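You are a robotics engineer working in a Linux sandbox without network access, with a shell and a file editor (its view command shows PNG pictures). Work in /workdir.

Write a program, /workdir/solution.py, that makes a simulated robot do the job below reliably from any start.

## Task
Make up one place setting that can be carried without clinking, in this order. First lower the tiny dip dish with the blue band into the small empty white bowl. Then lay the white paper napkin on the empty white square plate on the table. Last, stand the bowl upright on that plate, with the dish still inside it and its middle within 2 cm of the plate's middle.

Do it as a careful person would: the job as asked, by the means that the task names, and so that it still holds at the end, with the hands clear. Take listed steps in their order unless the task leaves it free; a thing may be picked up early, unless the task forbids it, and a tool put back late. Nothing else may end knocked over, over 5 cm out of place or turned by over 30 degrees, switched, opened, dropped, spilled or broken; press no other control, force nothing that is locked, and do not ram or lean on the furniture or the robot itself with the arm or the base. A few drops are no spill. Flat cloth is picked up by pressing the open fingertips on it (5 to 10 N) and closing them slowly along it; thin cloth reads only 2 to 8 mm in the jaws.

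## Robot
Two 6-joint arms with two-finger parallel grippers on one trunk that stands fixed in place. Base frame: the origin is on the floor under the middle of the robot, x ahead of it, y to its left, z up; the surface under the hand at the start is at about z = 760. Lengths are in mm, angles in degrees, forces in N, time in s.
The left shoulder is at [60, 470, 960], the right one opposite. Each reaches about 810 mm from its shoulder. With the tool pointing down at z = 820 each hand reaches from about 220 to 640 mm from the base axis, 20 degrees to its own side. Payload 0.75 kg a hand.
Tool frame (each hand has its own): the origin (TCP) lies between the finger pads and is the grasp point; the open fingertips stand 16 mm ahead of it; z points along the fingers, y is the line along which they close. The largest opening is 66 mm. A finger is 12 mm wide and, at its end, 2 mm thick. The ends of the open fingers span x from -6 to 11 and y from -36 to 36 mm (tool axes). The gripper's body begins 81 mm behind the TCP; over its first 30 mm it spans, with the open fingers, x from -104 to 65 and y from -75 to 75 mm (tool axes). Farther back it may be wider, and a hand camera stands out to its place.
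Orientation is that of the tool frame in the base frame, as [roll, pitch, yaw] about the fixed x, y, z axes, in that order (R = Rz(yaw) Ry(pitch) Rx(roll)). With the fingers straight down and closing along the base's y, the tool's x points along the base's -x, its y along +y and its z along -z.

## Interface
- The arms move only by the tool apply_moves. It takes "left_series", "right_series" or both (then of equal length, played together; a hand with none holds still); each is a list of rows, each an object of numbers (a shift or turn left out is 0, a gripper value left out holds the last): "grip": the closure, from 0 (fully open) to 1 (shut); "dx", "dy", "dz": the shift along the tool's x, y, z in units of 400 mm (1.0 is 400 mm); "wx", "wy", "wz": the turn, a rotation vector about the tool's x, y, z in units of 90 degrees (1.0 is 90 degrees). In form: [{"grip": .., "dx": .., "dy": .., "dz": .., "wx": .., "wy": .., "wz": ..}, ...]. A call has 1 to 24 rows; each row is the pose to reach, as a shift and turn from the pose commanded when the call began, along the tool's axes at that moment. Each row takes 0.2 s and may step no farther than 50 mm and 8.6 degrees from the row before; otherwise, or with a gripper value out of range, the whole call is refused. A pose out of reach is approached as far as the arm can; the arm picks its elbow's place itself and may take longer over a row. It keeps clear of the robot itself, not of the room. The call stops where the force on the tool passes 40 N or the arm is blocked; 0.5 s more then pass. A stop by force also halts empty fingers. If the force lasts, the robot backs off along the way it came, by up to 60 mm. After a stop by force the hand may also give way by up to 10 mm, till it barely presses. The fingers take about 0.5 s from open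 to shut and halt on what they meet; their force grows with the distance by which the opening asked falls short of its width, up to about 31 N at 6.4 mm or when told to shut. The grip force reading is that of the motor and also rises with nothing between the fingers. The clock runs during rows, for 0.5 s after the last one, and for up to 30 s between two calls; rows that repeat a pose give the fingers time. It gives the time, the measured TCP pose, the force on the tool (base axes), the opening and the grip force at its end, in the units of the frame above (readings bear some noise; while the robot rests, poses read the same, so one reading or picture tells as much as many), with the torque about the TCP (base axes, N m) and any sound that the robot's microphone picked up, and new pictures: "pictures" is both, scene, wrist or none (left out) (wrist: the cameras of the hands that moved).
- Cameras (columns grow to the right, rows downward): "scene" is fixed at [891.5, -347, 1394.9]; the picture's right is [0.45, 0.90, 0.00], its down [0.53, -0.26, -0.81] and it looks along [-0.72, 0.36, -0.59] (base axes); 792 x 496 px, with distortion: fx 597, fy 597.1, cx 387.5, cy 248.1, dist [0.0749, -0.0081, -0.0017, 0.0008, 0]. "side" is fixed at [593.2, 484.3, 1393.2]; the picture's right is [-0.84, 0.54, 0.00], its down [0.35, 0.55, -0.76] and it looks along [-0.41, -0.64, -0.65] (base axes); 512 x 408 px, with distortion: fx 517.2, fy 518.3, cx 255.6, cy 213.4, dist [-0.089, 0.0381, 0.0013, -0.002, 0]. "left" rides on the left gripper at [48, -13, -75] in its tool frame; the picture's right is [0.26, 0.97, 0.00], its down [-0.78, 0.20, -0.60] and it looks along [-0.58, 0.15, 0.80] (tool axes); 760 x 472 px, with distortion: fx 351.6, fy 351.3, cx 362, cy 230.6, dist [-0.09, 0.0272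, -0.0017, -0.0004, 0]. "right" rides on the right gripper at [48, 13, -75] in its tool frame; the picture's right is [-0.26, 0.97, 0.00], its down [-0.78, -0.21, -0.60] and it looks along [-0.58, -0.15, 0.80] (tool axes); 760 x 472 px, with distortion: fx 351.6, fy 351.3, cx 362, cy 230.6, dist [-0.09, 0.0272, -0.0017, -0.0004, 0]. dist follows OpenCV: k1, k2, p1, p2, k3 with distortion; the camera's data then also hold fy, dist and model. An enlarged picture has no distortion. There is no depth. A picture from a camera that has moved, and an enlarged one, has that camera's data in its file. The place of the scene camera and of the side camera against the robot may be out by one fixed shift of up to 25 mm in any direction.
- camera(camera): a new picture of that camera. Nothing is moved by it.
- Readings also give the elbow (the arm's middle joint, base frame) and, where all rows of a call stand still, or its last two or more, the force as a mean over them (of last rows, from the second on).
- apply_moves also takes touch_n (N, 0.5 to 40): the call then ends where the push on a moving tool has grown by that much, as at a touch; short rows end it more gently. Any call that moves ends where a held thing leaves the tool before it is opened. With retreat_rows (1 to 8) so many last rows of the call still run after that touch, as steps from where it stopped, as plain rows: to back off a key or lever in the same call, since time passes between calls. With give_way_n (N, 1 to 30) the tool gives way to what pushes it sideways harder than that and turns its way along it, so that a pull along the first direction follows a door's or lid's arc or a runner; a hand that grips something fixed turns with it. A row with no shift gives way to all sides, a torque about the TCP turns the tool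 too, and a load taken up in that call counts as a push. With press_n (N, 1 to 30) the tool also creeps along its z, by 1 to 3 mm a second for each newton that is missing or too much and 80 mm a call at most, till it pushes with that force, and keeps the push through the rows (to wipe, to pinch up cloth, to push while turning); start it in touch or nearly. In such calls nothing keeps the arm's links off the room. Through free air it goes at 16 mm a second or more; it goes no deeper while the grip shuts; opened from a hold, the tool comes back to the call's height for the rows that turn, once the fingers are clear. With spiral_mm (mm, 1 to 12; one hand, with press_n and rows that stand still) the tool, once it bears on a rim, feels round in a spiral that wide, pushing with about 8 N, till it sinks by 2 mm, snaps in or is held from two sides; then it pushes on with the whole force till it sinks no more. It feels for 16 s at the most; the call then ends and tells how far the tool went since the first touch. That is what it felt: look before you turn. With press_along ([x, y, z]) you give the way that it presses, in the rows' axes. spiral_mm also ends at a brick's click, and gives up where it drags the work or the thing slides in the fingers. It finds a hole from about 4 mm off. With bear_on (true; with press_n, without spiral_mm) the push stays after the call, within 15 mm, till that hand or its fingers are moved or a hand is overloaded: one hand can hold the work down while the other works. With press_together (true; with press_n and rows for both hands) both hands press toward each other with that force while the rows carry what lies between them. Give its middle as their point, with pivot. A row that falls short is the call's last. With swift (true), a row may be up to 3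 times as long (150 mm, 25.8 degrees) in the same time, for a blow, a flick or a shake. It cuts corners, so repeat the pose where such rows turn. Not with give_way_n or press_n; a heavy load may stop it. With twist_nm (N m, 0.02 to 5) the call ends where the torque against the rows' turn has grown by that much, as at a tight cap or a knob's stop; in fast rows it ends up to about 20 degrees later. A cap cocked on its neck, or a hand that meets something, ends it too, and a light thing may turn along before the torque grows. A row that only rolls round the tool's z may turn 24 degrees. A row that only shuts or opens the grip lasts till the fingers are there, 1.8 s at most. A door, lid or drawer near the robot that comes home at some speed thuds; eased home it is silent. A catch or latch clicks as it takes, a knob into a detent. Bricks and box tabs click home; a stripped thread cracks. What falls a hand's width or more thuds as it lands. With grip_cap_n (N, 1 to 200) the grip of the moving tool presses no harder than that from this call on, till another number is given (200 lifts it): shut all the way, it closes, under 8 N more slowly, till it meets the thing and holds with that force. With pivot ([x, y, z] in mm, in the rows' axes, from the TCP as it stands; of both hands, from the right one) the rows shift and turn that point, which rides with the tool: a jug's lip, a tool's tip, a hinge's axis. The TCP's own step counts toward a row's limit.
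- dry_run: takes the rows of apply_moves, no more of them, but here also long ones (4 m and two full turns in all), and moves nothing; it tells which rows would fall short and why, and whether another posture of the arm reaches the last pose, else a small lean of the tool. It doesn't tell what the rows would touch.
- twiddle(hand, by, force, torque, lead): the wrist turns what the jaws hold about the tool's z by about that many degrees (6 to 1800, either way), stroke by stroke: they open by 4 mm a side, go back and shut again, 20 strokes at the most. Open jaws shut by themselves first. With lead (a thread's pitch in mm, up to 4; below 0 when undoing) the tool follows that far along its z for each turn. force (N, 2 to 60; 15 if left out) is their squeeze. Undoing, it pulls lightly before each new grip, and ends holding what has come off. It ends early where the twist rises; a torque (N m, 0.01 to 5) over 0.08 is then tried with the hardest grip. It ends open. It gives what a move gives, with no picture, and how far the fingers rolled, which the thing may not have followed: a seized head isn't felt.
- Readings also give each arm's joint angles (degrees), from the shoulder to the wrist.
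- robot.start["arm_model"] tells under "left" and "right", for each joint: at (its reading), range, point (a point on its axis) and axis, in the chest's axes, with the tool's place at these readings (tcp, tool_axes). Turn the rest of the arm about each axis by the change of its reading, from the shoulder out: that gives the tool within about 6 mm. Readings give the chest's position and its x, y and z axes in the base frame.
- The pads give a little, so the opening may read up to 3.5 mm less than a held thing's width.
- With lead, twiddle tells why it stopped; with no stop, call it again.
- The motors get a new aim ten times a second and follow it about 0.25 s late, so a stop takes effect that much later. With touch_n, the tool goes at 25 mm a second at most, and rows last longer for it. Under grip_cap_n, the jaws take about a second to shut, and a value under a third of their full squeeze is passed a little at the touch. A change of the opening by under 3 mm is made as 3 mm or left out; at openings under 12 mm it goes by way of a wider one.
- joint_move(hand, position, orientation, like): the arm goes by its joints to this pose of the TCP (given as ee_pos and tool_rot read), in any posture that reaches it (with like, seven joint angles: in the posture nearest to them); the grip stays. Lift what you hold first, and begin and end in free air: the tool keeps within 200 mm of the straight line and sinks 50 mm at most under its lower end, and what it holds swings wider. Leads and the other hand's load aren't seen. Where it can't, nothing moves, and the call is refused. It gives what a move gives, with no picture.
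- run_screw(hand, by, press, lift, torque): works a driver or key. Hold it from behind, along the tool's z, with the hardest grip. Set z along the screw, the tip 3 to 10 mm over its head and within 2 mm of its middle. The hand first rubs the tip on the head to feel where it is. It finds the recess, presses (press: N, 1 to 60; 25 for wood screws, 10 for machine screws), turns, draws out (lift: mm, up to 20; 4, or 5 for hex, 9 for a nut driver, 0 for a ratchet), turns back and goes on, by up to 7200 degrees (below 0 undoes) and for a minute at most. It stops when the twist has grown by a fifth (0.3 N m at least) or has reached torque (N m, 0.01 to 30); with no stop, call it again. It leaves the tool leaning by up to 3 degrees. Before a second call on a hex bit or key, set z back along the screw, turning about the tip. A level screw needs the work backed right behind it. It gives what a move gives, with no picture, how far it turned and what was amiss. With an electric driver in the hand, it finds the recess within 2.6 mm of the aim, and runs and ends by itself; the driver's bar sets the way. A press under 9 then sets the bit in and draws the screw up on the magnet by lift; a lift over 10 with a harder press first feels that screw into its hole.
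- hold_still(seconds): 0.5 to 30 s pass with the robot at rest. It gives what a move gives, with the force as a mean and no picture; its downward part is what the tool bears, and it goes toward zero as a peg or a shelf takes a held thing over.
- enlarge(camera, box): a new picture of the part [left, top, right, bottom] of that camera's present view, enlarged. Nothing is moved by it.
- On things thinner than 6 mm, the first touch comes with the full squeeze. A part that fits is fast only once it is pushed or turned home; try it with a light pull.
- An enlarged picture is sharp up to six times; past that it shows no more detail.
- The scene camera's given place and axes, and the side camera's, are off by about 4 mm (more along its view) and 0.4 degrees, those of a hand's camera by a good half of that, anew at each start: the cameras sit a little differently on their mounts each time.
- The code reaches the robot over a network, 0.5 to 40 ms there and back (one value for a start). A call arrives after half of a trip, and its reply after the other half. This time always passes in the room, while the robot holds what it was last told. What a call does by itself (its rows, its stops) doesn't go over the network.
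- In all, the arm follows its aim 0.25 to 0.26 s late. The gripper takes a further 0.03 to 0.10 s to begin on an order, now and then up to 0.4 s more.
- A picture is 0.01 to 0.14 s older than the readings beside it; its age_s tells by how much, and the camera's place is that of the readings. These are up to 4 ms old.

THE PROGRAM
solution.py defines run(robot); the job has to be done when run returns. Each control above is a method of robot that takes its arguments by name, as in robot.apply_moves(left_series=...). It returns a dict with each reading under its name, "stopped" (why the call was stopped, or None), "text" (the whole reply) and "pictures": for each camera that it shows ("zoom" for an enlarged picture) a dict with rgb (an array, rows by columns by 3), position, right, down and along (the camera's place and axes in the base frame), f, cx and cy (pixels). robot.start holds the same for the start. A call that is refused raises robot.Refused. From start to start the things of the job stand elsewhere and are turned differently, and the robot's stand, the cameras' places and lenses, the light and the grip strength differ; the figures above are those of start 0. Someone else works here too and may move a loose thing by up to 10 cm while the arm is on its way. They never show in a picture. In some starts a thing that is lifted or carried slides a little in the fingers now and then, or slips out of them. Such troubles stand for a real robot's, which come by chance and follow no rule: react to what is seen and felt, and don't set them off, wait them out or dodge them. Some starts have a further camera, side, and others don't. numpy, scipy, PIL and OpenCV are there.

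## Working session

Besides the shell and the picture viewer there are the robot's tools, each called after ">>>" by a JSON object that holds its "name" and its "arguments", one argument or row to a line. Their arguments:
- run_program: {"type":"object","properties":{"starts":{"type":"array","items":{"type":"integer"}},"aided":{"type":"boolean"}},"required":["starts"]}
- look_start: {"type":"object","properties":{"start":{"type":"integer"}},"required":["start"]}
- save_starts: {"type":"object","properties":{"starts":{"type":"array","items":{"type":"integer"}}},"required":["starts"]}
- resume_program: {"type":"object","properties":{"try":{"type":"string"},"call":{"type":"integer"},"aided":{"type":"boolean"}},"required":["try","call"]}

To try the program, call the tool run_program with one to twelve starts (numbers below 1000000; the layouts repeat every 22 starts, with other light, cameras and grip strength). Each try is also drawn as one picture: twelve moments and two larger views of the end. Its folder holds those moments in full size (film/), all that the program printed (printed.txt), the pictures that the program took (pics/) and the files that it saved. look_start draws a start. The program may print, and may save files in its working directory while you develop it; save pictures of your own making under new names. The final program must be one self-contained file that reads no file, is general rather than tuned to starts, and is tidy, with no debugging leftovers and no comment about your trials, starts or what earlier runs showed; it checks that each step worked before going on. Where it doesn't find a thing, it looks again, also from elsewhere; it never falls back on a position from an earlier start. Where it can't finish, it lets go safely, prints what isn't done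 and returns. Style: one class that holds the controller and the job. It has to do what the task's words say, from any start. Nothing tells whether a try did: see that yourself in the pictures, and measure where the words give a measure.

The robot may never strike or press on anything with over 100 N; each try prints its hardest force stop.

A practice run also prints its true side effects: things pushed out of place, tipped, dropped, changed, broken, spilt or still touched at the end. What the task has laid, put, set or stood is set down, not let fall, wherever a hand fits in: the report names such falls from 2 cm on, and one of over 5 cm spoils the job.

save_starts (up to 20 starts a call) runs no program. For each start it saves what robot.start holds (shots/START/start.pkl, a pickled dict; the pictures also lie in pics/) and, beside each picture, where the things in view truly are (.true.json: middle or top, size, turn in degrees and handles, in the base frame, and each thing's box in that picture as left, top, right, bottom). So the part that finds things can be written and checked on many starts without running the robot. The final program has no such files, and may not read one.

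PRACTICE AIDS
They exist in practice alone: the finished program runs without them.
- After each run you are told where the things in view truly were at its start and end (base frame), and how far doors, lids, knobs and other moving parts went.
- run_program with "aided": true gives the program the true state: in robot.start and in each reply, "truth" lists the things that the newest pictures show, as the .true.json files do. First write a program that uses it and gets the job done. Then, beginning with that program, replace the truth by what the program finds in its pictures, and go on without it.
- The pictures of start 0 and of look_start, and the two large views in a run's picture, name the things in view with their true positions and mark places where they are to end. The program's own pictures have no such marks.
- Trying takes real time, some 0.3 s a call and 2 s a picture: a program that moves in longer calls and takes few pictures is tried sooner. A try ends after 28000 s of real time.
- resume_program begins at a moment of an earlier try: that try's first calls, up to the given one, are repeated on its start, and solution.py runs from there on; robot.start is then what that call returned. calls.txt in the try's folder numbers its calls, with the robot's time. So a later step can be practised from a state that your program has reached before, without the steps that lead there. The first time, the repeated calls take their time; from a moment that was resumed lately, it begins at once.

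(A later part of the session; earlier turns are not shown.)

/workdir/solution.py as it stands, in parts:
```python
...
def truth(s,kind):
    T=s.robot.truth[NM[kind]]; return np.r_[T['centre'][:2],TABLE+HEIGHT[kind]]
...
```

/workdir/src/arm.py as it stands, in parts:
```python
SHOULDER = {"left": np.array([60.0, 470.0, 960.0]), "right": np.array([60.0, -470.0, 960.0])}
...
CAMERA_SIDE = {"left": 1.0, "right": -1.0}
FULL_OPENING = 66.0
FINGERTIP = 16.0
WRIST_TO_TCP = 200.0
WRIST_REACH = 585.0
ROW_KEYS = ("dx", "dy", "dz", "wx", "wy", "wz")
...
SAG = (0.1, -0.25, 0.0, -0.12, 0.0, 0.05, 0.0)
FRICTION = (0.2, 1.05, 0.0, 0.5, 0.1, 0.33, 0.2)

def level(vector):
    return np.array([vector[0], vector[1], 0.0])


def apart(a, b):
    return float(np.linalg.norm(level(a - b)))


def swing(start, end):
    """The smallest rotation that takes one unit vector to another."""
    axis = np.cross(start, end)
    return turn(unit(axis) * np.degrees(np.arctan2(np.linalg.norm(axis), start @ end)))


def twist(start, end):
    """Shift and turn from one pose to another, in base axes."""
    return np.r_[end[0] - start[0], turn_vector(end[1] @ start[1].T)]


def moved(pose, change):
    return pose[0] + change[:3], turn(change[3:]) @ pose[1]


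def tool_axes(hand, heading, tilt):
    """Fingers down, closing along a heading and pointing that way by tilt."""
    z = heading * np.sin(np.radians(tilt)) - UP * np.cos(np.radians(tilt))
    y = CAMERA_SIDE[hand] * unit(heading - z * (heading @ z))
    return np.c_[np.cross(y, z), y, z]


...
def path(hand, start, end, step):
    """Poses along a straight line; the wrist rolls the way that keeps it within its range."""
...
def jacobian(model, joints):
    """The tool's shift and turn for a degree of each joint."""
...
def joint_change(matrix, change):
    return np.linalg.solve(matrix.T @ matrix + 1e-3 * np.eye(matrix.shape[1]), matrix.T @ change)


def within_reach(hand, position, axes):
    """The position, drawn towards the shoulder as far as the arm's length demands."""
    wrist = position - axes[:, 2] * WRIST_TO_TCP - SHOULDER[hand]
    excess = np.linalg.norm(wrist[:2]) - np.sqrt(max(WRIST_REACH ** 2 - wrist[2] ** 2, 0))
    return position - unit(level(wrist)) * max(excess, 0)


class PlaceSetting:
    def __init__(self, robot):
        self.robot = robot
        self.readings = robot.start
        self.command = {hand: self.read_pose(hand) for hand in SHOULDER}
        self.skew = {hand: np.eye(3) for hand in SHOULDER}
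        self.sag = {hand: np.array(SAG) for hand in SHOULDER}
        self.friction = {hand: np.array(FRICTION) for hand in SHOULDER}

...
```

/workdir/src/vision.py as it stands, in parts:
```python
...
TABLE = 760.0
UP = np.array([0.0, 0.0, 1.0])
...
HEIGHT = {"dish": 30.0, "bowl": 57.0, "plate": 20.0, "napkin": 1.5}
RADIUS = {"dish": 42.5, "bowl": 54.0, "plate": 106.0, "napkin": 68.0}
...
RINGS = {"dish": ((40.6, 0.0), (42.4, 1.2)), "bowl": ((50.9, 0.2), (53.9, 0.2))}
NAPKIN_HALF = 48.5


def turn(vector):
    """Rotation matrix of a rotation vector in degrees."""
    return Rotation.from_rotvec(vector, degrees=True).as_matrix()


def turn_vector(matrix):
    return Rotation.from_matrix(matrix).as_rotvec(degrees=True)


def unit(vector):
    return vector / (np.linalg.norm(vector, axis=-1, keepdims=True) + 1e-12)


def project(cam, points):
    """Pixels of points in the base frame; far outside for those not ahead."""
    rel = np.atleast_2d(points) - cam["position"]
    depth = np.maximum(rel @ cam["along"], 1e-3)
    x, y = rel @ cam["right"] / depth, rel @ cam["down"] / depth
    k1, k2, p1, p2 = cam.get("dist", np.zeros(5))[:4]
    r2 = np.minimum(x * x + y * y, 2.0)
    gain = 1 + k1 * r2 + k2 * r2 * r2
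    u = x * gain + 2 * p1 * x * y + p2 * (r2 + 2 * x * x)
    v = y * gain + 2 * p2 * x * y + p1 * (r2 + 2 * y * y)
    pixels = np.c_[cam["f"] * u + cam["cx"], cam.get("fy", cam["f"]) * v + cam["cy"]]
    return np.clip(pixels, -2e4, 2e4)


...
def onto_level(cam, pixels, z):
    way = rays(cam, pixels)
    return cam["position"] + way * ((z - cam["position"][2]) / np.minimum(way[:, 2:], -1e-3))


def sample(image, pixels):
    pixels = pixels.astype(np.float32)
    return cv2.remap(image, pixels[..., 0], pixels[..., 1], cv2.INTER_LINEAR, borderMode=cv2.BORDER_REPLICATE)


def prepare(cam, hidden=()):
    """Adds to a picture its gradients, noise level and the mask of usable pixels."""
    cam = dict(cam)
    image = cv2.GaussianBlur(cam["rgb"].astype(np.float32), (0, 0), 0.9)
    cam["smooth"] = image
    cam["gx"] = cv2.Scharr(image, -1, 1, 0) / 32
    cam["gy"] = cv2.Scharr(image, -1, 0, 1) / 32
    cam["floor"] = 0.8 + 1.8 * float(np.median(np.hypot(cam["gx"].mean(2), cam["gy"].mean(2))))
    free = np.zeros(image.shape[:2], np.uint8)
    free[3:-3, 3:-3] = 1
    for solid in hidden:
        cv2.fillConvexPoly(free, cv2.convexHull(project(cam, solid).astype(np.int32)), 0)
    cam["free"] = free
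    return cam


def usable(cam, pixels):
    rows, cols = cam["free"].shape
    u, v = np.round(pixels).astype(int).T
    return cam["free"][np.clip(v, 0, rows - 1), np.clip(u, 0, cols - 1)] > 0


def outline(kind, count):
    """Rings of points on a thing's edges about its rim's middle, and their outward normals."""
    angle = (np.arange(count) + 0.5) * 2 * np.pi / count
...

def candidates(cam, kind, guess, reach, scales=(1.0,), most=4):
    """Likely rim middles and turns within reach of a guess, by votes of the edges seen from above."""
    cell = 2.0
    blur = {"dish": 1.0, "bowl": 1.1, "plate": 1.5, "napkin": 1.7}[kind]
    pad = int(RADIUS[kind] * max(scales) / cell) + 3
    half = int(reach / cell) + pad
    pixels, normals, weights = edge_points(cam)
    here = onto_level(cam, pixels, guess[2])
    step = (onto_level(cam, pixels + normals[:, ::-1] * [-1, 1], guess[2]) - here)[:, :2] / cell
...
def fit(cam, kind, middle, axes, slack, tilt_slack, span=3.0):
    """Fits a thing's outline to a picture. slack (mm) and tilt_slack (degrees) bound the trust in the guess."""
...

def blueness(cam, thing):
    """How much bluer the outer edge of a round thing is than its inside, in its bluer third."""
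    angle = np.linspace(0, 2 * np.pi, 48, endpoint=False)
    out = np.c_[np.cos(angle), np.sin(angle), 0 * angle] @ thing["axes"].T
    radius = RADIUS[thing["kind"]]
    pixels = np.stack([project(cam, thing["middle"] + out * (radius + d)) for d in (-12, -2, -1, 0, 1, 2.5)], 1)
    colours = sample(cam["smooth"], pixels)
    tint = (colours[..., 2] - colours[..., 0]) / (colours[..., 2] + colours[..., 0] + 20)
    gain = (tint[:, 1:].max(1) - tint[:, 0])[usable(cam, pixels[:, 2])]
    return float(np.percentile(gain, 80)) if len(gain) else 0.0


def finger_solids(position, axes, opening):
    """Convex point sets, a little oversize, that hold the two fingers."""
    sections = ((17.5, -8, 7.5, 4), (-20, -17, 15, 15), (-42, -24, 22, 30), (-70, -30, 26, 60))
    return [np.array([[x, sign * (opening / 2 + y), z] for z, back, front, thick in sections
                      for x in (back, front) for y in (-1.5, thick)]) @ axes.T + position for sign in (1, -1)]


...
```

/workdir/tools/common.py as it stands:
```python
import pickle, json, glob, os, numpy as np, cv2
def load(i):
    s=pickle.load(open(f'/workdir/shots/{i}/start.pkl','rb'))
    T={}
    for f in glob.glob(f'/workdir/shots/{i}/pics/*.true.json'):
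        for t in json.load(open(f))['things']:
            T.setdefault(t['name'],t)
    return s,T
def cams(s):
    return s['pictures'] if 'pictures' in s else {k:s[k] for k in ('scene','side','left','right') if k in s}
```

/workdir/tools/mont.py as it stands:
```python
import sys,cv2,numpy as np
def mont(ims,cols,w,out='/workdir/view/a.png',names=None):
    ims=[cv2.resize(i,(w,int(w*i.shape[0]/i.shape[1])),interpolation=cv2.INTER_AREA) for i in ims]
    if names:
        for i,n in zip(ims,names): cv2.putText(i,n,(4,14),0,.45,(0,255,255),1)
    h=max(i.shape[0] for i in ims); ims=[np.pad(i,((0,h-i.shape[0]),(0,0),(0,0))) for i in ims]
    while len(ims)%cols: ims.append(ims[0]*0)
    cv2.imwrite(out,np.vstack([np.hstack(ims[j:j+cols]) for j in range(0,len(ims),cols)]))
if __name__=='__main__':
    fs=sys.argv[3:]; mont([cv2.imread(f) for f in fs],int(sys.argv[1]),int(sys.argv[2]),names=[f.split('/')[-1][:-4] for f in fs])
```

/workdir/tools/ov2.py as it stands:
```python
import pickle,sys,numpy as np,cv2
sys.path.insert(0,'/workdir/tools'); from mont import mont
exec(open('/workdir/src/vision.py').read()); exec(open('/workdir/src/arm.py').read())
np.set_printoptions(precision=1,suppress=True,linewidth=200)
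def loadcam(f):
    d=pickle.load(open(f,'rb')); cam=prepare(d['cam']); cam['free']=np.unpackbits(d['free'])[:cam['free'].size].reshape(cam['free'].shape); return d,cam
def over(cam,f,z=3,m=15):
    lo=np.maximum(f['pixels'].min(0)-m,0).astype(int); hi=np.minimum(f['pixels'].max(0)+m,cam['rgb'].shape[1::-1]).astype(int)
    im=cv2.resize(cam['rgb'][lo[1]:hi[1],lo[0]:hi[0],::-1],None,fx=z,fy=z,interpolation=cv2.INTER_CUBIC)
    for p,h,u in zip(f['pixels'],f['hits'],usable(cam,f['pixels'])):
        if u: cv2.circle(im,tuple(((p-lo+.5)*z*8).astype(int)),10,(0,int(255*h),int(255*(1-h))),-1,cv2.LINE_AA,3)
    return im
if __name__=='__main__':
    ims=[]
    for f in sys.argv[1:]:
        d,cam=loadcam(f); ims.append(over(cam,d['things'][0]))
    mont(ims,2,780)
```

```bash
cd /workdir; cat >> src/vision.py <<'E'


def inside(cam, thing, low, high):
    """Colours of a thing's face between two shares of its outline, and the share of sharp edges there."""
    ring = outline(thing["kind"], 40)[0][-1]
    depth = 0.4 * HEIGHT[thing["kind"]] * (thing["kind"] == "plate")
    points = np.vstack([ring * share - UP * depth for share in np.linspace(low, high, 6)])
    pixels = project(cam, thing["middle"] + points @ thing["axes"].T)
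    pixels = pixels[usable(cam, pixels)][None]
    if pixels.shape[1] < 10:
        return np.zeros((1, 3)), 1.0
    slope = np.hypot(sample(cam["gx"], pixels).mean(2), sample(cam["gy"], pixels).mean(2))
    return sample(cam["smooth"], pixels)[0], float((slope > 2.5 * cam["floor"]).mean())
E
cat > /tmp/t2.py <<'E'
import sys,pickle; sys.path.insert(0,'/workdir/tools')
from common import *
exec(open('/workdir/src/vision.py').read())
np.set_printoptions(precision=2,suppress=True,linewidth=200)
NM={'dish':'dip dish','bowl':'small bowl','plate':'plate at the table edge','napkin':'paper napkin'}
R=pickle.load(open('/tmp/cands.pkl','rb')); rows=[]
for i,fs in enumerate(R):
    s,T=load(i); C={n:prepare(s['pictures'][n]) for n in('scene','side')}
    for f in fs:
        cam=C[f['cam']]; d=np.linalg.norm(f['middle'][:2]-T[NM[f['kind']]]['centre'][:2])
        col,busy=inside(cam,f,.15,.75); g=col.mean(1); white=np.percentile(cam['smooth'].mean(2),90)
        tint=(col[:,2]-col[:,0])/(col[:,2]+col[:,0]+20)
        h=np.roll(f['hits'],12).reshape(4,24).mean(1)
        rows.append(dict(i=i,cam=f['cam'],kind=f['kind'],d=d,score=f['score'],shown=f['shown'],busy=busy,light=np.median(g)/white,abs=np.median(g),var=(np.percentile(g,90)-np.percentile(g,10))/(np.median(g)+10),tv=np.percentile(tint,90)-np.percentile(tint,10),tint=np.median(tint),weak=np.sort(h)[0],blue=blueness(cam,f) if f['kind'] in RINGS else 0,m=f['middle']))
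pickle.dump(rows,open('/tmp/rows.pkl','wb'))
for kind in HEIGHT:
    best={}
    for r in rows:
        if r['kind']==kind and r['d']<38 and r['score']>best.get((r['i'],r['cam']),{'score':0})['score']: best[r['i'],r['cam']]=r
    tr=list(best.values()); fa=sorted([r for r in rows if r['kind']==kind and r['d']>60],key=lambda r:-r['score'])[:60]
    print(kind,'true n',len(tr),'scene',sum(r['cam']=='scene' for r in tr))
    for k in('score','busy','light','abs','var','tv','tint','weak','blue'):
        print('   %-6s'%k,np.percentile([r[k] for r in tr],[0,5,25,50,95,100]),' false',np.percentile([r[k] for r in fa],[0,5,50,95,100]))
E
python3 /tmp/t2.py
```

```text
dish true n 77 scene 40
   score  [0.5  0.63 0.79 0.88 0.95 0.98]  false [0.37 0.37 0.4  0.47 0.53]
   busy   [0.   0.   0.03 0.05 0.19 0.33]  false [0.   0.01 0.61 0.9  0.94]
   light  [0.85 0.89 0.93 0.97 1.2  1.42]  false [0.44 0.47 0.86 1.01 1.05]
   abs    [112.77 155.29 176.45 195.98 243.09 254.48]  false [ 82.91  85.02 153.95 204.54 216.45]
   var    [0.   0.08 0.1  0.12 0.27 0.31]  false [0.09 0.11 0.28 0.81 0.83]
   tv     [0.   0.01 0.01 0.01 0.03 0.05]  false [0.   0.01 0.01 0.04 0.08]
   tint   [-0.09 -0.07 -0.05 -0.03  0.02  0.11]  false [-0.12 -0.09 -0.03  0.03  0.12]
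   weak   [0.17 0.35 0.66 0.8  0.91 0.97]  false [0.   0.   0.18 0.34 0.37]
   blue   [0.07 0.07 0.12 0.18 0.28 0.3 ]  false [-0.    0.    0.01  0.06  0.09]
bowl true n 79 scene 40
   score  [0.5  0.58 0.77 0.84 0.91 0.92]  false [0.4  0.4  0.43 0.5  0.55]
   busy   [0.   0.   0.05 0.07 0.13 0.21]  false [0.   0.02 0.65 0.88 0.94]
   light  [0.73 0.75 0.81 0.87 1.12 1.35]  false [0.47 0.49 0.89 1.01 1.05]
   abs    [ 93.87 138.05 153.18 173.02 231.18 254.51]  false [ 96.55 100.69 169.37 211.88 232.29]
   var    [0.   0.13 0.17 0.2  0.28 0.52]  false [0.04 0.08 0.25 0.66 0.86]
   tv     [0.   0.   0.01 0.01 0.02 0.03]  false [0.   0.01 0.01 0.03 0.08]
   tint   [-0.09 -0.05 -0.02 -0.01  0.05  0.14]  false [-0.1  -0.07 -0.03  0.05  0.13]
   weak   [0.05 0.21 0.54 0.74 0.87 0.9 ]  false [0.   0.   0.25 0.4  0.42]
   blue   [0.   0.   0.01 0.01 0.03 0.1 ]  false [0.   0.01 0.01 0.06 0.09]
plate true n 80 scene 40
   score  [0.43 0.66 0.84 0.92 0.95 0.96]  false [0.65 0.68 0.86 0.93 0.95]
   busy   [0.   0.   0.   0.   0.03 0.2 ]  false [0.   0.01 0.05 0.11 0.13]
   light  [0.94 0.98 1.01 1.06 1.33 1.44]  false [0.93 0.93 1.02 1.11 1.17]
   abs    [121.18 167.19 193.05 211.91 252.97 254.61]  false [118.99 153.46 197.07 220.38 232.62]
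   var    [0.   0.01 0.03 0.04 0.1  0.8 ]  false [0.07 0.08 0.11 0.16 0.44]
   tv     [0.   0.   0.   0.01 0.01 0.08]  false [0.06 0.07 0.08 0.09 0.09]
   tint   [-0.04 -0.01  0.01  0.03  0.09  0.13]  false [-0.12 -0.1  -0.06 -0.    0.02]
   weak   [0.01 0.18 0.72 0.9  0.94 0.95]  false [0.   0.   0.69 0.87 0.91]
   blue   [0. 0. 0. 0. 0. 0.]  false [0. 0. 0. 0. 0.]
napkin true n 75 scene 37
   score  [0.38 0.56 0.73 0.76 0.8  0.82]  false [0.56 0.56 0.61 0.79 0.84]
   busy   [0.   0.   0.   0.   0.01 0.04]  false [0.   0.   0.07 0.53 0.7 ]
   light  [0.96 1.03 1.07 1.11 1.3  1.48]  false [0.11 0.32 0.58 1.14 1.23]
   abs    [134.05 180.48 207.68 220.04 254.24 254.61]  false [ 19.96  59.97 114.19 225.5  250.22]
   var    [0.   0.01 0.03 0.04 0.06 0.08]  false [0.02 0.03 0.26 1.34 1.54]
   tv     [0.   0.   0.   0.   0.01 0.02]  false [0.   0.   0.01 0.05 0.07]
   tint   [-0.07 -0.04 -0.02 -0.    0.05  0.06]  false [-0.09 -0.06 -0.02  0.07  0.1 ]
   weak   [0.02 0.31 0.54 0.6  0.73 0.75]  false [0.   0.   0.   0.05 0.16]
   blue   [0. 0. 0. 0. 0. 0.]  false [0. 0. 0. 0. 0.]
```

```bash
cd /workdir; cat >> src/vision.py <<'E'


def belief(cam, thing, empty=True):
    """How well a fitted outline and what lies inside it agree with the looks of its kind, from 0 to 1."""
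    colours, busy = inside(cam, thing, 0.15, 0.75)
    grey = colours.mean(1)
    merit = thing["score"] * min(1.0, np.median(grey) / (0.65 * cam["white"])) ** 2
    if empty:
        merit *= (1 - busy) ** 2
    if thing["kind"] == "dish":
        merit *= np.clip(blueness(cam, thing) / 0.06, 0.3, 1)
    if thing["kind"] == "plate" and empty:
        merit *= np.clip(2 - np.ptp(np.percentile(tint(colours), [10, 90])) / 0.035, 0.3, 1)
    if thing["kind"] == "napkin":
        weakest_side = np.roll(thing["hits"], 12).reshape(4, -1).mean(1).min()
        shading = np.ptp(np.percentile(grey, [10, 90])) / (np.median(grey) + 10)
        merit *= min(1.0, 0.5 + 1.5 * weakest_side) * np.clip(1.6 - shading / 0.25, 0.3, 1)
    return float(merit)


def spot(cam, kind, guess, reach, empty=True, tilt_slack=4.0, scales=(0.88, 0.92, 0.96, 1, 1.04, 1.08, 1.12)):
    """The things of a kind that a picture may show within reach of a guess, the likeliest first."""
    things = [fit(cam, kind, middle, axes, 20, tilt_slack)
              for middle, axes in candidates(cam, kind, guess, reach, scales)]
    for thing in things:
        thing["belief"] = belief(cam, thing, empty)
    return sorted(things, key=lambda thing: -thing["belief"])
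E
python3 - <<'E'
s=open('/workdir/src/vision.py').read()
s=s.replace('''    free = np.zeros(image.shape[:2], np.uint8)
''','''    cam["white"] = float(np.percentile(image.mean(2), 90))
    free = np.zeros(image.shape[:2], np.uint8)
''')
s=s.replace('''def blueness(cam, thing):''','''def tint(colours):
    """How much bluer than red colours are."""
    return (colours[..., 2] - colours[..., 0]) / (colours[..., 2] + colours[..., 0] + 20)


def blueness(cam, thing):''')
s=s.replace('''    colours = sample(cam["smooth"], pixels)
    tint = (colours[..., 2] - colours[..., 0]) / (colours[..., 2] + colours[..., 0] + 20)
    gain = (tint[:, 1:].max(1) - tint[:, 0])[usable(cam, pixels[:, 2])]''','''    blue = tint(sample(cam["smooth"], pixels))
    gain = (blue[:, 1:].max(1) - blue[:, 0])[usable(cam, pixels[:, 2])]''')
s=s.replace("def candidates(cam, kind, guess, reach, scales=(1.0,), most=4):","def candidates(cam, kind, guess, reach, scales, most=5):")
open('/workdir/src/vision.py','w').write(s)
E
cat > /tmp/t3.py <<'E'
import sys,pickle; sys.path.insert(0,'/workdir/tools')
from common import *
exec(open('/workdir/src/vision.py').read())
np.set_printoptions(precision=2,suppress=True,linewidth=200)
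NM={'dish':'dip dish','bowl':'small bowl','plate':'plate at the table edge','napkin':'paper napkin'}
R=pickle.load(open('/tmp/cands.pkl','rb')); res={}
for i,fs in enumerate(R):
    s,T=load(i); C={n:prepare(s['pictures'][n]) for n in('scene','side')}
    for f in fs:
        d=np.linalg.norm(f['middle'][:2]-T[NM[f['kind']]]['centre'][:2]); b=belief(C[f['cam']],f)
        e=res.setdefault((f['kind'],f['cam']),np.zeros((40,2)))
        if d<38: e[i,0]=max(e[i,0],b)
        if d>60: e[i,1]=max(e[i,1],b)
for k,e in sorted(res.items()): print(k,'true low',np.sort(e[:,0])[:6],'false high',np.sort(e[:,1])[-4:],'wrong first',np.nonzero(e[:,1]>=e[:,0])[0])
E
python3 /tmp/t3.py
cat > /tmp/t4.py <<'E'
exec(open('/workdir/tools/ov2.py').read().split("if __name__")[0])
import glob
NM={'dish':'dip dish','bowl':'small bowl','plate':'plate at the table edge','napkin':'paper napkin'}
res={}
for f in sorted(glob.glob('/workdir/runs/0*/*.pkl')):
    if f.split('_')[-1][:-4] not in NM: continue
    d,cam=loadcam(f); t=d['things'][0]; k=t['kind']
    fs=spot(cam,k,np.r_[t['middle'][:2],TABLE+HEIGHT[k]],130,empty=False)
    if not fs: print(f,'none'); continue
    other=max([g['belief'] for g in fs if apart(g['middle'],fs[0]['middle'])>25]+[0])
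    res.setdefault(k,[]).append((fs[0]['belief'],belief(cam,fs[0]),fs[0]['score'],other,apart(fs[0]['middle'],t['middle']),abs(fs[0]['middle'][2]-t['middle'][2])))
    if belief(cam,fs[0])<.55: print(f[14:],np.array(res[k][-1][:4])*100)
np.set_printoptions(precision=2)
for k,v in res.items(): print(k,len(v),'belief, empty belief, score, other, dxy, dz\n',np.percentile(v,[0,10,50,100],axis=0))
E
python3 /tmp/t4.py; ls runs/009_start8
```

```text
('bowl', 'scene') true low [0.56 0.57 0.59 0.62 0.63 0.65] false high [0.31 0.34 0.4  0.52] wrong first []
('bowl', 'side') true low [0.   0.42 0.43 0.47 0.49 0.49] false high [0.35 0.35 0.36 0.48] wrong first [34]
('dish', 'scene') true low [0.55 0.6  0.63 0.65 0.69 0.69] false high [0.24 0.32 0.36 0.43] wrong first []
('dish', 'side') true low [0.   0.   0.   0.32 0.33 0.47] false high [0.13 0.18 0.25 0.28] wrong first [15 32 36]
('napkin', 'scene') true low [0.   0.   0.   0.6  0.63 0.66] false high [0.3  0.3  0.34 0.36] wrong first [ 6 18 37]
('napkin', 'side') true low [0.   0.   0.23 0.37 0.51 0.52] false high [0.32 0.34 0.42 0.45] wrong first [19 35]
('plate', 'scene') true low [0.65 0.66 0.67 0.77 0.79 0.83] false high [0.26 0.26 0.28 0.44] wrong first []
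('plate', 'side') true low [0.21 0.28 0.44 0.64 0.7  0.72] false high [0.32 0.34 0.39 0.41] wrong first [32]
01_right_plate.jpg
01_right_plate.pkl
02_right_napkin.jpg
02_right_napkin.pkl
03_zoom_napkin.jpg
04_zoom_napkin.jpg
calls.txt
film
film.png
log.txt
pics
printed.txt
solution.pyTraceback (most recent call last):
  File "/tmp/t4.py", line 7, in <module>
    d,cam=loadcam(f); t=d['things'][0]; k=t['kind']
          ~~~~~~~^^^
  File "<string>", line 6, in loadcam
KeyError: 'cam'
```

```bash
cd /workdir; sed -i "s/    d,cam=loadcam(f); t=d/    if 'cam' not in pickle.load(open(f,'rb')): continue\n    d,cam=loadcam(f); t=d/" /tmp/t4.py; python3 /tmp/t4.py; python3 tools/mont.py 2 700 runs/009_start8/0[1-4]*.jpg; sed -n '/^def run/,$p' runs/009_start8/solution.py | cut -c1-260
```

```text
008_start2/04_left_dish.pkl [12.4 12.4 41.4  4.4]
008_start2/05_left_dish.pkl [10.3 10.3 34.5  7.3]
009_start3/02_right_napkin.pkl [54.4 54.4 79.   0. ]
012_start14/11_right_bowl.pkl [71.7 51.7 71.7  0. ]
012_start9/10_right_bowl.pkl [47.9 33.3 47.9  0. ]
012_start9/11_right_bowl.pkl [83.7 54.8 83.7  0. ]
dish 31 belief, empty belief, score, other, dxy, dz
 [[ 0.1   0.1   0.34  0.    0.22  0.04]
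 [ 0.86  0.79  0.86  0.    0.36  0.25]
 [ 0.91  0.89  0.91  0.    0.79  1.16]
 [ 0.97  0.96  0.97  0.07 11.65 98.51]]
bowl 28 belief, empty belief, score, other, dxy, dz
 [[ 0.48  0.33  0.48  0.    0.08  0.08]
 [ 0.74  0.56  0.74  0.    0.35  0.28]
 [ 0.82  0.73  0.82  0.    1.26  1.41]
 [ 0.9   0.85  0.9   0.66  9.5  14.75]]
plate 7 belief, empty belief, score, other, dxy, dz
 [[0.85 0.85 0.85 0.   0.   0.01]
 [0.86 0.86 0.86 0.   0.01 0.01]
 [0.9  0.89 0.9  0.   0.02 0.02]
 [0.93 0.93 0.93 0.29 2.14 0.55]]
napkin 6 belief, empty belief, score, other, dxy, dz
 [[0.54 0.54 0.72 0.   0.13 0.18]
 [0.56 0.56 0.75 0.   0.19 0.53]
 [0.72 0.72 0.79 0.   0.31 1.1 ]
 [0.8  0.8  0.8  0.05 1.21 3.9 ]]
def run(robot):
    s=Dev(Spy(robot)); h='right'; T=s.robot.truth
    mode,w=VAR[KEY[tuple(int(v) for v in T['dip dish']['centre'][:2])]]; log('== napkin',mode,w)
    s.move('left',np.array([280,450,1020.]))
    pl=np.r_[T[NM['plate']]['centre'][:2],780.]; A=tool_axes(h,unit(level(pl-SHOULDER[h])),0)
    s.move(h,pl-A@[-50,0,170],A,opening=66); pl=s.sight(h,'plate',pl,40)
    c=np.array(T['paper napkin']['centre']); u=unit(level(c-SHOULDER[h])); A=tool_axes(h,u,0)
    s.move(h,c-A@[-25,0,110],A); c=s.sight(h,'napkin',c,40,.5)
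    e=turn(UP*11)@[1,0,0]; e=max([turn(UP*90*k)@e for k in range(4)],key=lambda v:v@u)
    dg=max([turn(UP*(45+90*k))@e for k in range(4)],key=lambda v:v@u)
    off,head={'mid':(0*e,e),'corner':(-dg*45,dg),'across':(-e*33,e),'along':(np.cross(UP,e)*38,e),'straddle':(-e*42,e)}[mode]
    A=tool_axes(h,head,0); g=c+off
    s.move(h,g+UP*70,A,opening=w); s.settle(h,g+UP*35,A,within=2.5)
    s.move(h,s.command[h][0]-UP*50,step=4,touch_n=3); s.say(h,'touch','napkin')
    s.grip(h,*[w]*6,*np.linspace(w,0,12),0,0,0,0,press_n=6); s.say(h,'pinched','napkin')
    s.grip(h,0,0); s.command[h]=s.read_pose(h); p=s.pose(h)[0]
    s.move(h,p+UP*135-off*.5,step=10); s.zoom('scene',s.pose(h)[0]-UP*50,110,'napkin'); s.say(h,'lifted','napkin')
    q=pl+off; q[2]=p[2]+10
    s.move(h,q+UP*115-off*1.5,step=15); s.move(h,q+UP*15,step=8); s.say(h,'low','napkin')
    s.move(h,s.command[h][0]-UP*50,step=4,touch_n=3); s.say(h,'touch','napkin')
    s.grip(h,0,0,0,*np.linspace(0,w+8,12),w+8,w+8,press_n=5)
    s.say(h,'opened','napkin'); s.command[h]=s.read_pose(h)
    s.move(h,q+UP*130,step=10); s.zoom('scene',pl,130,'napkin'); s.say(h,'away','napkin','plate')
```

View /workdir/view/a.png

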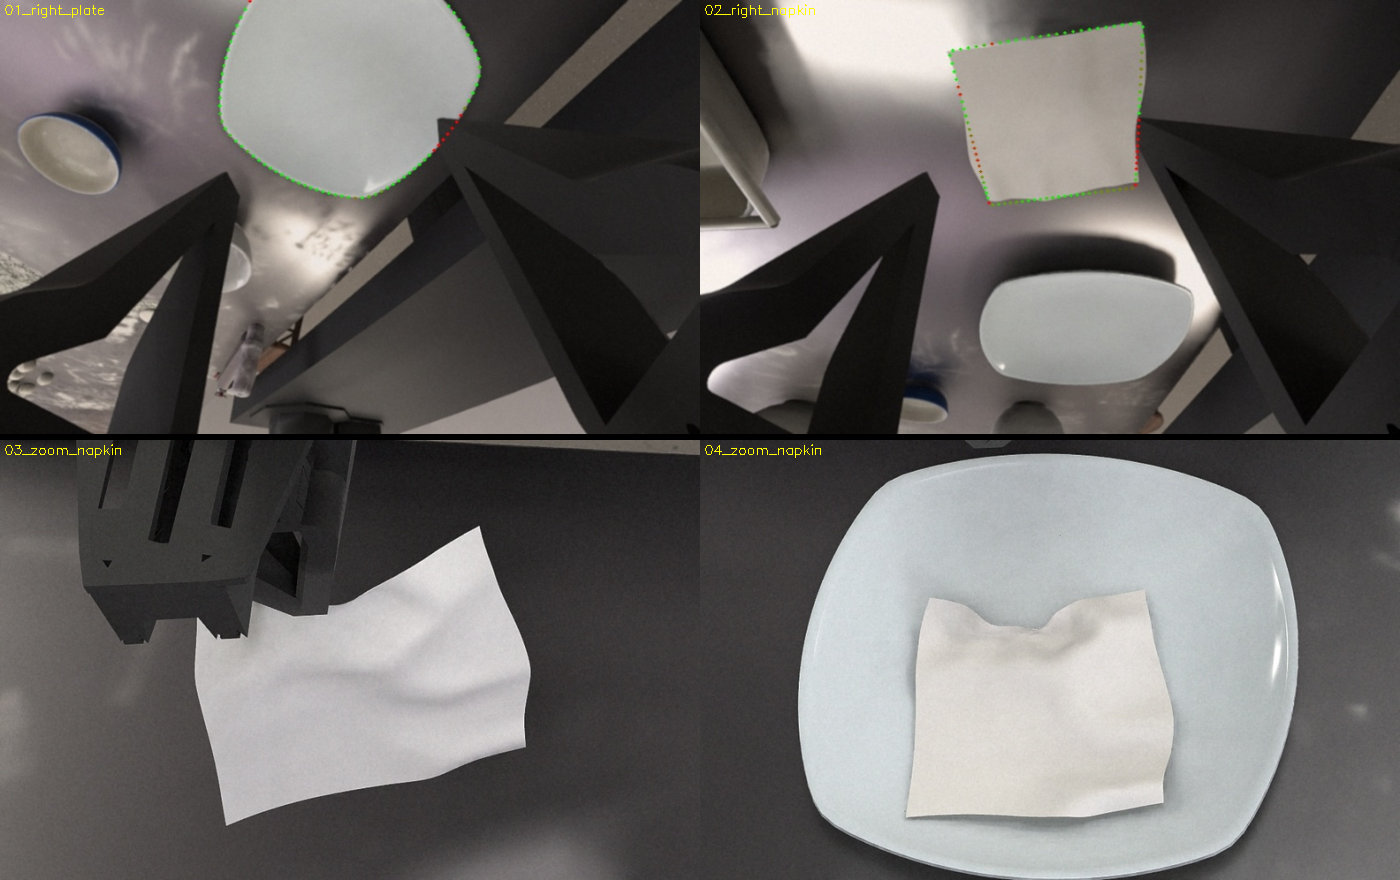

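```bash
cd /workdir; python3 - <<'E'
s=open('src/arm.py').read()
a=s.index('class PlaceSetting')
open('src/arm.py','w').write(s[:a].rstrip()+'\n')
s=open('src/vision.py').read()
s=s.replace('''def prepare(cam, hidden=()):''','''def prepare(cam):''')
s=s.replace('''    for solid in hidden:
        cv2.fillConvexPoly(free, cv2.convexHull(project(cam, solid).astype(np.int32)), 0)
    cam["free"] = free
    return cam
''','''    cam["free"] = free
    return cam


def hide(cam, solids):
    """The picture without what lies behind convex sets of points."""
    cam = {key: value for key, value in cam.items() if key != "edges"}
    cam["free"] = cam["free"].copy()
    for solid in solids:
        cv2.fillConvexPoly(cam["free"], cv2.convexHull(project(cam, solid).astype(np.int32)), 0)
    return cam
''')
s=s.replace('''def inside(cam''','''def vessel_solid(vessel):
    """A convex point set, a little oversize, that holds a dish or a bowl."""
    out = outline(vessel["kind"], 24)[1] * (RADIUS[vessel["kind"]] + 3)
    depth = UP * HEIGHT[vessel["kind"]]
    points = np.vstack([out + UP * 2, 0.85 * out - 0.6 * depth, 0.55 * out - depth])
    return vessel["middle"] + points @ vessel["axes"].T


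def inside(cam''')
s+='''

def dish_inside(cam, bowl):
    """The dish that a picture shows in a bowl, or None."""
    leans = [np.zeros(3)] + [turn(UP * way) @ [14, 0, 0] for way in range(0, 360, 60)]
    dishes = [fit(cam, "dish", bowl["middle"] - UP * 13, turn(lean) @ bowl["axes"], 5, 10, span=4) for lean in leans]
    dish = max(dishes, key=lambda thing: thing["score"])
    return dish if dish["score"] > 0.4 and blueness(cam, dish) > 0.04 and apart(dish["middle"], bowl["middle"]) < 20 else None


def paper_on(cam, plate):
    """The middle of what is warmer in colour than the plate's glaze, and its size as a share of the napkin's."""
    cell = 2.0
    grid = np.stack(np.meshgrid(*[np.arange(-110, 111, cell)] * 2, [0.0]), -1).reshape(-1, 3)
    ring = outline("plate", 360)[0][0]
    share = np.linalg.norm(grid, axis=1) / np.linalg.norm(ring, axis=1)[
        np.degrees(np.arctan2(grid[:, 1], grid[:, 0])).astype(int)]
    points = plate["middle"] + (grid - np.outer(np.clip(2 - 2 * share, 0, 1), UP * PLATE_DEPTH)) @ plate["axes"].T
    pixels = project(cam, points)
    blue = tint(sample(cv2.GaussianBlur(cam["smooth"], (0, 0), 1.5), pixels[None])[0])
    face = usable(cam, pixels) & (share < 0.94)
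    glaze = np.percentile(blue[face & (share > 0.8)], 60)
    side = int(np.sqrt(len(grid)))
    paper = (face & (blue < glaze - 0.025)).reshape(side, side).astype(np.uint8)
    count, labels = cv2.connectedComponents(cv2.morphologyEx(paper, cv2.MORPH_OPEN, np.ones((5, 5), np.uint8)))
    if count < 2:
        return plate["middle"], 0.0
    patch = labels.ravel() == 1 + np.argmax(np.bincount(labels.ravel())[1:])
    return points[patch].mean(0), patch.sum() * (cell / 2 / NAPKIN_HALF) ** 2
'''
s=s.replace('''NAPKIN_HALF = 48.5
''','''NAPKIN_HALF = 48.5
PLATE_DEPTH = 10.5
''')
s=s.replace('''def project(cam''','''def level(vector):
    return np.array([vector[0], vector[1], 0.0])


def apart(a, b):
    return float(np.linalg.norm(level(a - b)))


def project(cam''',1)
open('src/vision.py','w').write(s)
s=open('src/arm.py').read()
s=s.replace('''def level(vector):
    return np.array([vector[0], vector[1], 0.0])


def apart(a, b):
    return float(np.linalg.norm(level(a - b)))


''','''def lean_of(axes):
    """How far a thing's upright is from the vertical, in degrees."""
    return float(np.degrees(np.arccos(np.clip(axes[2, 2], -1, 1))))


''')
open('src/arm.py','w').write(s)
E
cat > src/job.py <<'E'


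# Degrees by which the walls of the dish and the bowl lean outwards at the rim.
WALL = 13.5
PINCH_DEPTH = {"dish": 13.0, "bowl": 13.5}
PINCH_OPENING = 24.0
NAPKIN_OPENING = 32.0
NAPKIN_BITE = 5.0
# Height of a carried thing's foot over the table.
CARRY = 33.0
# How far from its shoulder a hand takes and puts things with ease.
TAKE_REACH = 690.0
PUT_REACH = 645.0
SURE = {"dish": 0.45, "bowl": 0.45, "plate": 0.45, "napkin": 0.35}
ROUNDS = 16


class Setback(Exception):
    """A step has not gone as it should; lost names the things whose place is now in doubt."""

    def __init__(self, what, *lost):
        super().__init__(what)
        self.lost = lost


class PlaceSetting:
    """Puts the dish into the bowl, the napkin on the plate, and the bowl on the napkin."""

    def __init__(self, robot):
        self.robot = robot
        self.readings = robot.start
        self.fixed = [name for name in ("scene", "side") if name in robot.start["pictures"]]
        self.command = {hand: self.read_pose(hand) for hand in SHOULDER}
        self.skew = {hand: np.eye(3) for hand in SHOULDER}
        self.sag = {hand: np.array(SAG) for hand in SHOULDER}
        self.friction = {hand: np.array(FRICTION) for hand in SHOULDER}
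        self.hand = "right"
        self.held = None
        self.place = {}
        self.stood = []
        self.ruled_out = {kind: [] for kind in HEIGHT}
        self.marks = {}
        self.napkin_moved = False
        self.done = [False, False, False]

    # ---- Moving the hand that is at work

    def read_pose(self, hand=None):
        hand = hand or self.hand
        axes = Rotation.from_euler("xyz", self.readings[hand + "_tool_rot"], degrees=True).as_matrix()
        return np.array(self.readings[hand + "_ee_pos"], float), axes

    def pose(self):
        """The tool's pose, with the slant taken out that its camera has shown against level rims."""
        position, axes = self.read_pose()
        return position, self.skew[self.hand] @ axes

    def joints(self):
        return np.array(self.readings[self.hand + "_joint angles"], float)

    def opening(self):
        return self.readings[self.hand + "_grip_width"]

    def play(self, poses, openings=None, **options):
        """Plays commanded poses as rows. Returns whether a touch that was asked for ended them."""
        steps, last = [], self.command[self.hand]
        for index, pose in enumerate(poses):
            change = twist(last, pose)
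            parts = int(max(np.linalg.norm(change[:3]) / 48, np.linalg.norm(change[3:]) / 8.4)) + 1
            steps += [(moved(last, change * (part + 1) / parts), index) for part in range(parts)]
            last = pose
        for first in range(0, len(steps), 24):
            origin, frame = self.command[self.hand]
            rows = []
            for (position, axes), index in steps[first:first + 24]:
                values = np.r_[frame.T @ (position - origin) / 400, turn_vector(frame.T @ axes) / 90]
                rows.append(dict(zip(ROW_KEYS, map(float, values))))
                if openings is not None:
                    rows[-1]["grip"] = float(np.clip(1 - openings[index] / FULL_OPENING, 0, 1))
            self.readings = self.robot.apply_moves(**{self.hand + "_series": rows}, **options)
            stopped, short = self.readings["stopped"], "out of reach" in self.readings["text"]
            self.command[self.hand] = self.read_pose() if stopped or short or "press_n" in options else (position, axes)
            if stopped and "touch_n" in options and "held thing" not in stopped:
                return True
            if stopped or short:
                raise Setback(stopped or "a pose was out of reach")
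        return False

    def follow(self, goals, opening=None, step=35.0, free=True):
        """Takes the tool through poses; the command leads each joint by what holds that joint back."""
        hand = self.hand
        model, joints, last = self.robot.start["arm_model"][hand], self.joints(), self.read_pose()
        before, commands = joints, []
        for position, axes in goals:
            for pose in path(hand, last, (position, self.skew[hand].T @ axes), step):
                matrix = jacobian(model, joints)
                turns = joint_change(matrix, twist(last, pose))
                way = np.clip(turns / (0.2 * np.abs(turns).max() + 1e-3), -1, 1)
                lead = matrix @ (self.sag[hand] + self.friction[hand] * way)
                commands += [moved(pose, lead)] if commands else [moved(last, lead), moved(pose, lead)]
                joints, last = joints + turns, pose
        self.play(commands, None if opening is None else [opening] * len(commands))
        if free:
            lag = joint_change(jacobian(model, self.joints()), twist(self.read_pose(), self.command[hand]))
            error = np.clip(lag - self.sag[hand] - self.friction[hand] * way, -0.6, 0.6)
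            error *= (np.abs(way) > 0.7) & (np.abs(self.joints() - before) > 0.4)
            self.sag[hand] += 0.35 * error
            self.friction[hand] = np.clip(self.friction[hand] + 0.25 * error * way, 0, 1.5)

    def move(self, position, axes=None, **options):
        self.follow([(position, self.pose()[1] if axes is None else axes)], **options)

    def travel(self, position, axes, opening):
        """Takes the empty hand to a pose, on a way above all that stands on the table."""
        here, frame = self.pose()
        if here[2] < TABLE + 105 and apart(here, position) > 5:
            self.move(within_reach(self.hand, np.r_[here[:2], TABLE + 120], frame), step=20)
        self.move(within_reach(self.hand, position, axes), axes, opening=opening)

    def touch_down(self, position, axes, beyond):
        """Lowers the tool till it bears. Returns how far above the position that was, or None."""
        self.move(position + UP * 9, axes, step=4, free=False)
        origin, frame = self.command[self.hand]
        poses = [(origin - UP * depth, frame) for depth in np.arange(1.5, 13 + beyond, 1.5)]
        return self.pose()[0][2] - position[2] if self.play(poses, touch_n=4) else None

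    def grip(self, *openings, **options):
        """Works the fingers with the command at the tool itself, which then stays put whatever they do."""
        self.play([self.read_pose()] * len(openings), openings, **options)

    def park(self):
        position = SHOULDER[self.hand] * [1, 0.96, 1] + [220, 0, 60]
        if np.linalg.norm(self.pose()[0] - position) > 40:
            self.travel(position, tool_axes(self.hand, np.array([1.0, 0, 0]), 0), FULL_OPENING)

    def use(self, hand):
        if hand != self.hand:
            self.park()
            self.hand = hand

    # ---- Seeing

    def picture(self, name=None):
        """A picture from a fixed camera, or from the hand at work without its fingers."""
        cam = prepare(self.robot.camera(camera=name or self.hand)["pictures"][name or self.hand])
        if name:
            return cam
        position, skew = self.pose()[0], self.skew[self.hand]
        cam.update({key: skew @ cam[key] for key in ("right", "down", "along")},
                   position=position + skew @ (cam["position"] - position))
        return hide(cam, finger_solids(*self.pose(), self.opening()))

    def likeliest(self, cams, kind):
        """The place on which pictures agree best for a thing, or None."""
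        near = self.place.get(kind)
        areas = [((480, y), 400) for y in (-400, 400)] if near is None else [(near[:2], 220)]
        seen = [[thing for middle, reach in areas
                 for thing in spot(cam, kind, np.r_[middle, TABLE + HEIGHT[kind]], reach, near is None, 1.5, (0.97, 1.03))
                 if thing["belief"] > 0.15 and min(apart(thing["middle"], s) for s in SHOULDER.values()) < 820
                 and all(apart(thing["middle"], wrong) > 60 for wrong in self.ruled_out[kind])] for cam in cams]
        best, place = 0.3, None
        for thing in sum(seen, []):
            alike = [[other for other in things if apart(other["middle"], thing["middle"]) < 50] for things in seen]
            alike = [max(things, key=lambda other: other["belief"]) for things in alike if things]
            weights = np.array([other["belief"] for other in alike])
            if weights.sum() > best:
                best, place = weights.sum(), np.average([other["middle"] for other in alike], 0, weights ** 2)
        return None if place is None else np.r_[place[:2], TABLE + HEIGHT[kind]]

    def survey(self, *kinds):
        """Finds things roughly: with the fixed cameras, and failing that with the hands' from high up."""
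        missing = list(kinds)
        views = [None] + [(hand, bearing) for hand in ("right", "left") for bearing in (35, 0, 65, -35)]
        for view in views:
            if view is None:
                cams = [self.picture(name) for name in self.fixed]
            else:
                self.use(view[0])
                heading = turn(UP * -CAMERA_SIDE[self.hand] * view[1]) @ [1, 0, 0]
                self.travel(SHOULDER[self.hand] + heading * 400 + UP * 90, tool_axes(self.hand, heading, 10), FULL_OPENING)
                cams = [self.picture()]
            for kind in list(missing):
                place = self.likeliest(cams, kind)
                if place is not None:
                    self.place[kind] = place
                    missing.remove(kind)
            if not missing:
                return
        for kind in missing:
            self.place.pop(kind, None)
            self.ruled_out[kind] = []
        raise Setback("found no " + " and no ".join(missing))

    def sight(self, kind, reach):
        """The thing as the hand's camera shows it within reach of its last place, or None."""
        cam = self.picture()
        things = spot(cam, kind, self.place[kind], reach, kind == "napkin", 0.5 if kind == "napkin" else 4.0)
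        if not things or things[0]["belief"] < SURE[kind]:
            return None
        thing = dict(things[0], cam=cam, fix=np.eye(3))
        if kind != "napkin" and lean_of(thing["axes"]) < 8:
            fix, position = swing(thing["axes"][:, 2], UP), self.pose()[0]
            self.skew[self.hand] = fix @ self.skew[self.hand]
            cam = {key: value for key, value in cam.items() if key != "edges"}
            cam.update({key: fix @ cam[key] for key in ("right", "down", "along")},
                       position=position + fix @ (cam["position"] - position))
            thing.update(middle=position + fix @ (thing["middle"] - position), axes=fix @ thing["axes"], cam=cam)
        self.place[kind] = thing["middle"]
        return thing

    def find(self, kind):
        """Looks at a thing from above till it lies well in view."""
        higher = 0.0
        for _ in range(5):
            guess = self.place[kind]
            heading = unit(level(guess - SHOULDER[self.hand]))
            if kind in RINGS:
                axes = tool_axes(self.hand, heading, self.pinch_tilt(kind, guess))
                position = guess - heading * RADIUS[kind] + UP * 90
            else:
                axes = tool_axes(self.hand, heading, 0)
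                position = guess - axes @ ([-45, 0, 180] if kind == "plate" else [-20, 0, 115])
            self.travel(position + UP * higher, axes, FULL_OPENING)
            thing = self.sight(kind, 140)
            if thing is None and higher:
                break
            if thing and not higher and apart(thing["middle"], guess) < 45:
                self.stood.append(thing["middle"])
                return thing
            higher = 0.0 if thing else 110.0
        self.ruled_out[kind].append(self.place[kind])
        raise Setback(f"the {kind} is not where it was thought to be", kind)

    def mark(self, kind):
        """Notes where the fixed cameras show a thing, whose place the hand has just seen."""
        self.marks = {}
        for name in self.fixed:
            things = spot(self.picture(name), kind, self.place[kind], 60, False, 1.0, (0.97, 1.03))
            if things and things[0]["belief"] > 0.45:
                self.marks[name] = things[0]["middle"]

    def has_moved(self, kind):
        """Whether the fixed cameras show the marked thing elsewhere; its place then follows."""
        for name, middle in self.marks.items():
            cam = self.picture(name)
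            things = spot(cam, kind, middle, 130, False, 1.0, (1.0,))
            if things and things[0]["belief"] > 0.35:
                shift = level(onto_level(cam, project(cam, things[0]["middle"]), middle[2])[0] - middle)
                if np.linalg.norm(shift) < 7:
                    return False
                self.place[kind] = self.place[kind] + shift
                self.marks = {other: place + shift for other, place in self.marks.items()}
                return True
        return False

    def look_at_held(self):
        """Measures how the dish or the bowl sits in the fingers. Returns the picture without it."""
        cam, (position, axes), kind = self.picture(), self.pose(), self.held["kind"]
        side, radius = CAMERA_SIDE[self.hand], RADIUS[kind] - 1.5
        upright = axes @ turn([side * WALL, 0, 0]) @ np.diag([1.0, -1.0, -1.0])
        rims = [position + axes @ [x, 0, z] for x in (-6, 6) for z in (0, 6, 12)]
        fits = [fit(cam, kind, rim - side * radius * upright[:, 1], upright, (8, 2, 6), (3, 8), span=4) for rim in rims]
        thing = max(fits, key=lambda f: f["score"])
        if thing["score"] < 0.4:
            raise Setback(f"the {kind} does not show in the fingers")
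        self.held.update(middle=axes.T @ (thing["middle"] - position), upright=axes.T @ thing["axes"][:, 2],
                         depth=self.rim_in_fingers(thing)[1])
        return hide(cam, [vessel_solid(thing)])

    def rim_in_fingers(self, vessel):
        """How far a rim lies to one side of the middle between the fingers, and how deep behind their tips."""
        position, axes = self.pose()
        rim = (vessel["middle"] + np.mean(outline(vessel["kind"], 360)[0], 0) @ vessel["axes"].T - position) @ axes
        nearest = rim[np.argmin(np.linalg.norm(rim[:, :2], axis=1))]
        return np.linalg.norm(nearest[:2]), FINGERTIP - nearest[2]

    # ---- Choosing hands and places

    def distance(self, hand, kind):
        return apart(self.place[kind], SHOULDER[hand])

    def strain(self, hand, thing, goal):
        """By how much taking a thing to another would overstretch an arm."""
        return max(self.distance(hand, thing) - TAKE_REACH, self.distance(hand, goal) - PUT_REACH)

    def pinch_tilt(self, kind, place):
        """The fingers lean as the wall does, and more where the arm's length asks for it."""
        excess = apart(place, SHOULDER[self.hand]) - RADIUS[kind] - (WRIST_REACH - 12)
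        return max(WALL, float(np.degrees(np.arcsin(np.clip(excess / WRIST_TO_TCP, 0, 0.7)))))

    def room(self, point, *but):
        """The distance from a point to the nearest of the things."""
        return min(apart(point, place) - RADIUS[kind] for kind, place in self.place.items() if kind not in but)

    def free_spot(self, kind, near, hands):
        """A place for a thing on the clear part of the table between the others, in easy reach of the hands."""
        known = self.stood + list(self.place.values())
        clear = cv2.convexHull(np.array(known, np.float32)[:, :2].copy())
        but = (kind, "dish") if kind == "bowl" and self.done[0] else (kind,)

        def cost(point):
            outside = -cv2.pointPolygonTest(clear, tuple(map(float, point[:2])), True)
            stretch = max(apart(point, SHOULDER[hand]) for hand in hands) - (PUT_REACH - 25)
            crowding = RADIUS[kind] + 30 - self.room(point, *but)
            return apart(point, near) + 10 * max(outside, 0) + 8 * max(stretch, 0) + 15 * max(crowding, 0)

        offsets = np.arange(-220, 221, 10)
        return min((np.array([near[0] + x, near[1] + y, TABLE + HEIGHT[kind]]) for x in offsets for y in offsets), key=cost)

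    def hand_for(self, thing, goal):
        """Takes up the hand that reaches both. Where none does, moves the bowl nearer and returns False."""
        best = min(SHOULDER, key=lambda hand: self.strain(hand, thing, goal))
        if self.strain(best, thing, goal) > 0 and "bowl" in (thing, goal):
            other = goal if thing == "bowl" else thing
            partner = min(SHOULDER, key=lambda hand: self.distance(hand, other))
            if self.distance(partner, "bowl") > (TAKE_REACH if thing == "bowl" else PUT_REACH):
                self.use(min(SHOULDER, key=lambda hand: self.distance(hand, "bowl")))
                self.take(self.find("bowl"))
                self.set_aside({self.hand, partner})
                return False
            best = partner
        self.use(best)
        return True

    # ---- Handling the dish and the bowl

    def pinch_pose(self, vessel, dish):
        """The pose for a pinch on a rim, on a side with room for the fingers."""
        kind, middle = vessel["kind"], vessel["middle"]
        outwards = unit(level(middle - SHOULDER[self.hand]))
        upright, options = swing(UP, vessel["axes"][:, 2]), []
        for aside in (0, 20, -20, 40, -40, 65, -65, 90, -90):
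            heading = turn(UP * aside) @ outwards
            axes = upright @ tool_axes(self.hand, heading, self.pinch_tilt(kind, middle))
            rim = middle - upright @ heading * (RADIUS[kind] - 2.5)
            cost = abs(aside) / 10 + apart(rim, within_reach(self.hand, rim, axes))
            depth = PINCH_DEPTH[kind]
            if kind == "dish":
                cost += max(0, 22 - self.room(rim - heading * 18, "dish", "napkin"))
            if dish:
                free = rim[2] - (dish["middle"] - swing(UP, dish["axes"][:, 2]) @ heading * RADIUS["dish"])[2] - 1
                depth = float(np.clip(free, 10, depth))
                cost += 2 * max(0, PINCH_DEPTH[kind] - free)
            options.append((cost, rim - axes[:, 2] * (FINGERTIP - depth), axes, depth))
        return min(options, key=lambda option: option[0])[1:]

    def take(self, vessel):
        """Pinches the rim of the dish or the bowl that the hand is looking at, and lifts it a little."""
        kind = vessel["kind"]
        dish = dish_inside(vessel["cam"], vessel) if kind == "bowl" else None
        position, axes, depth = self.pinch_pose(vessel, dish)
        for _ in range(4):
            self.move(position - axes[:, 2] * (depth + 17), axes, opening=PINCH_OPENING, step=15)
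            closer = self.sight(kind, 70)
            if closer is None:
                raise Setback(f"the {kind} is gone from under the fingers")
            shift, vessel = closer["middle"] - vessel["middle"], closer
            position = position + shift
            if np.linalg.norm(level(shift)) < 9:
                break
        else:
            raise Setback(f"the {kind} does not keep its place")
        self.follow([(position - axes[:, 2] * (depth + 7), axes), (position, axes)], step=5)
        for _ in range(3):
            there = fit(self.picture(), kind, vessel["middle"], vessel["axes"], 5, 1.0)
            aside, reached = self.rim_in_fingers(there)
            if there["score"] < 0.4 or aside > 8:
                raise Setback(f"the {kind}'s rim is not between the fingers")
            if -2.5 < depth - reached < 1.5:
                break
            self.move(self.pose()[0] + axes[:, 2] * np.clip(depth - reached, -6, 6), axes, step=3, free=False)
        self.grip(18, 12, 8, 4, 0, 0, 0, 0, 0)
        if self.opening() < 0.8:
            raise Setback(f"the fingers shut on no {kind}")
        self.held = {"kind": kind, "middle": self.pose()[1].T @ (vessel["middle"] - self.pose()[0]),
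                     "upright": self.pose()[1].T @ vessel["axes"][:, 2]}
        rise = max(TABLE + CARRY + HEIGHT[kind] - vessel["middle"][2], 20)
        self.move(within_reach(self.hand, self.pose()[0] + UP * rise, axes), step=8)
        self.check_hold()

    def check_hold(self):
        cam = self.look_at_held()
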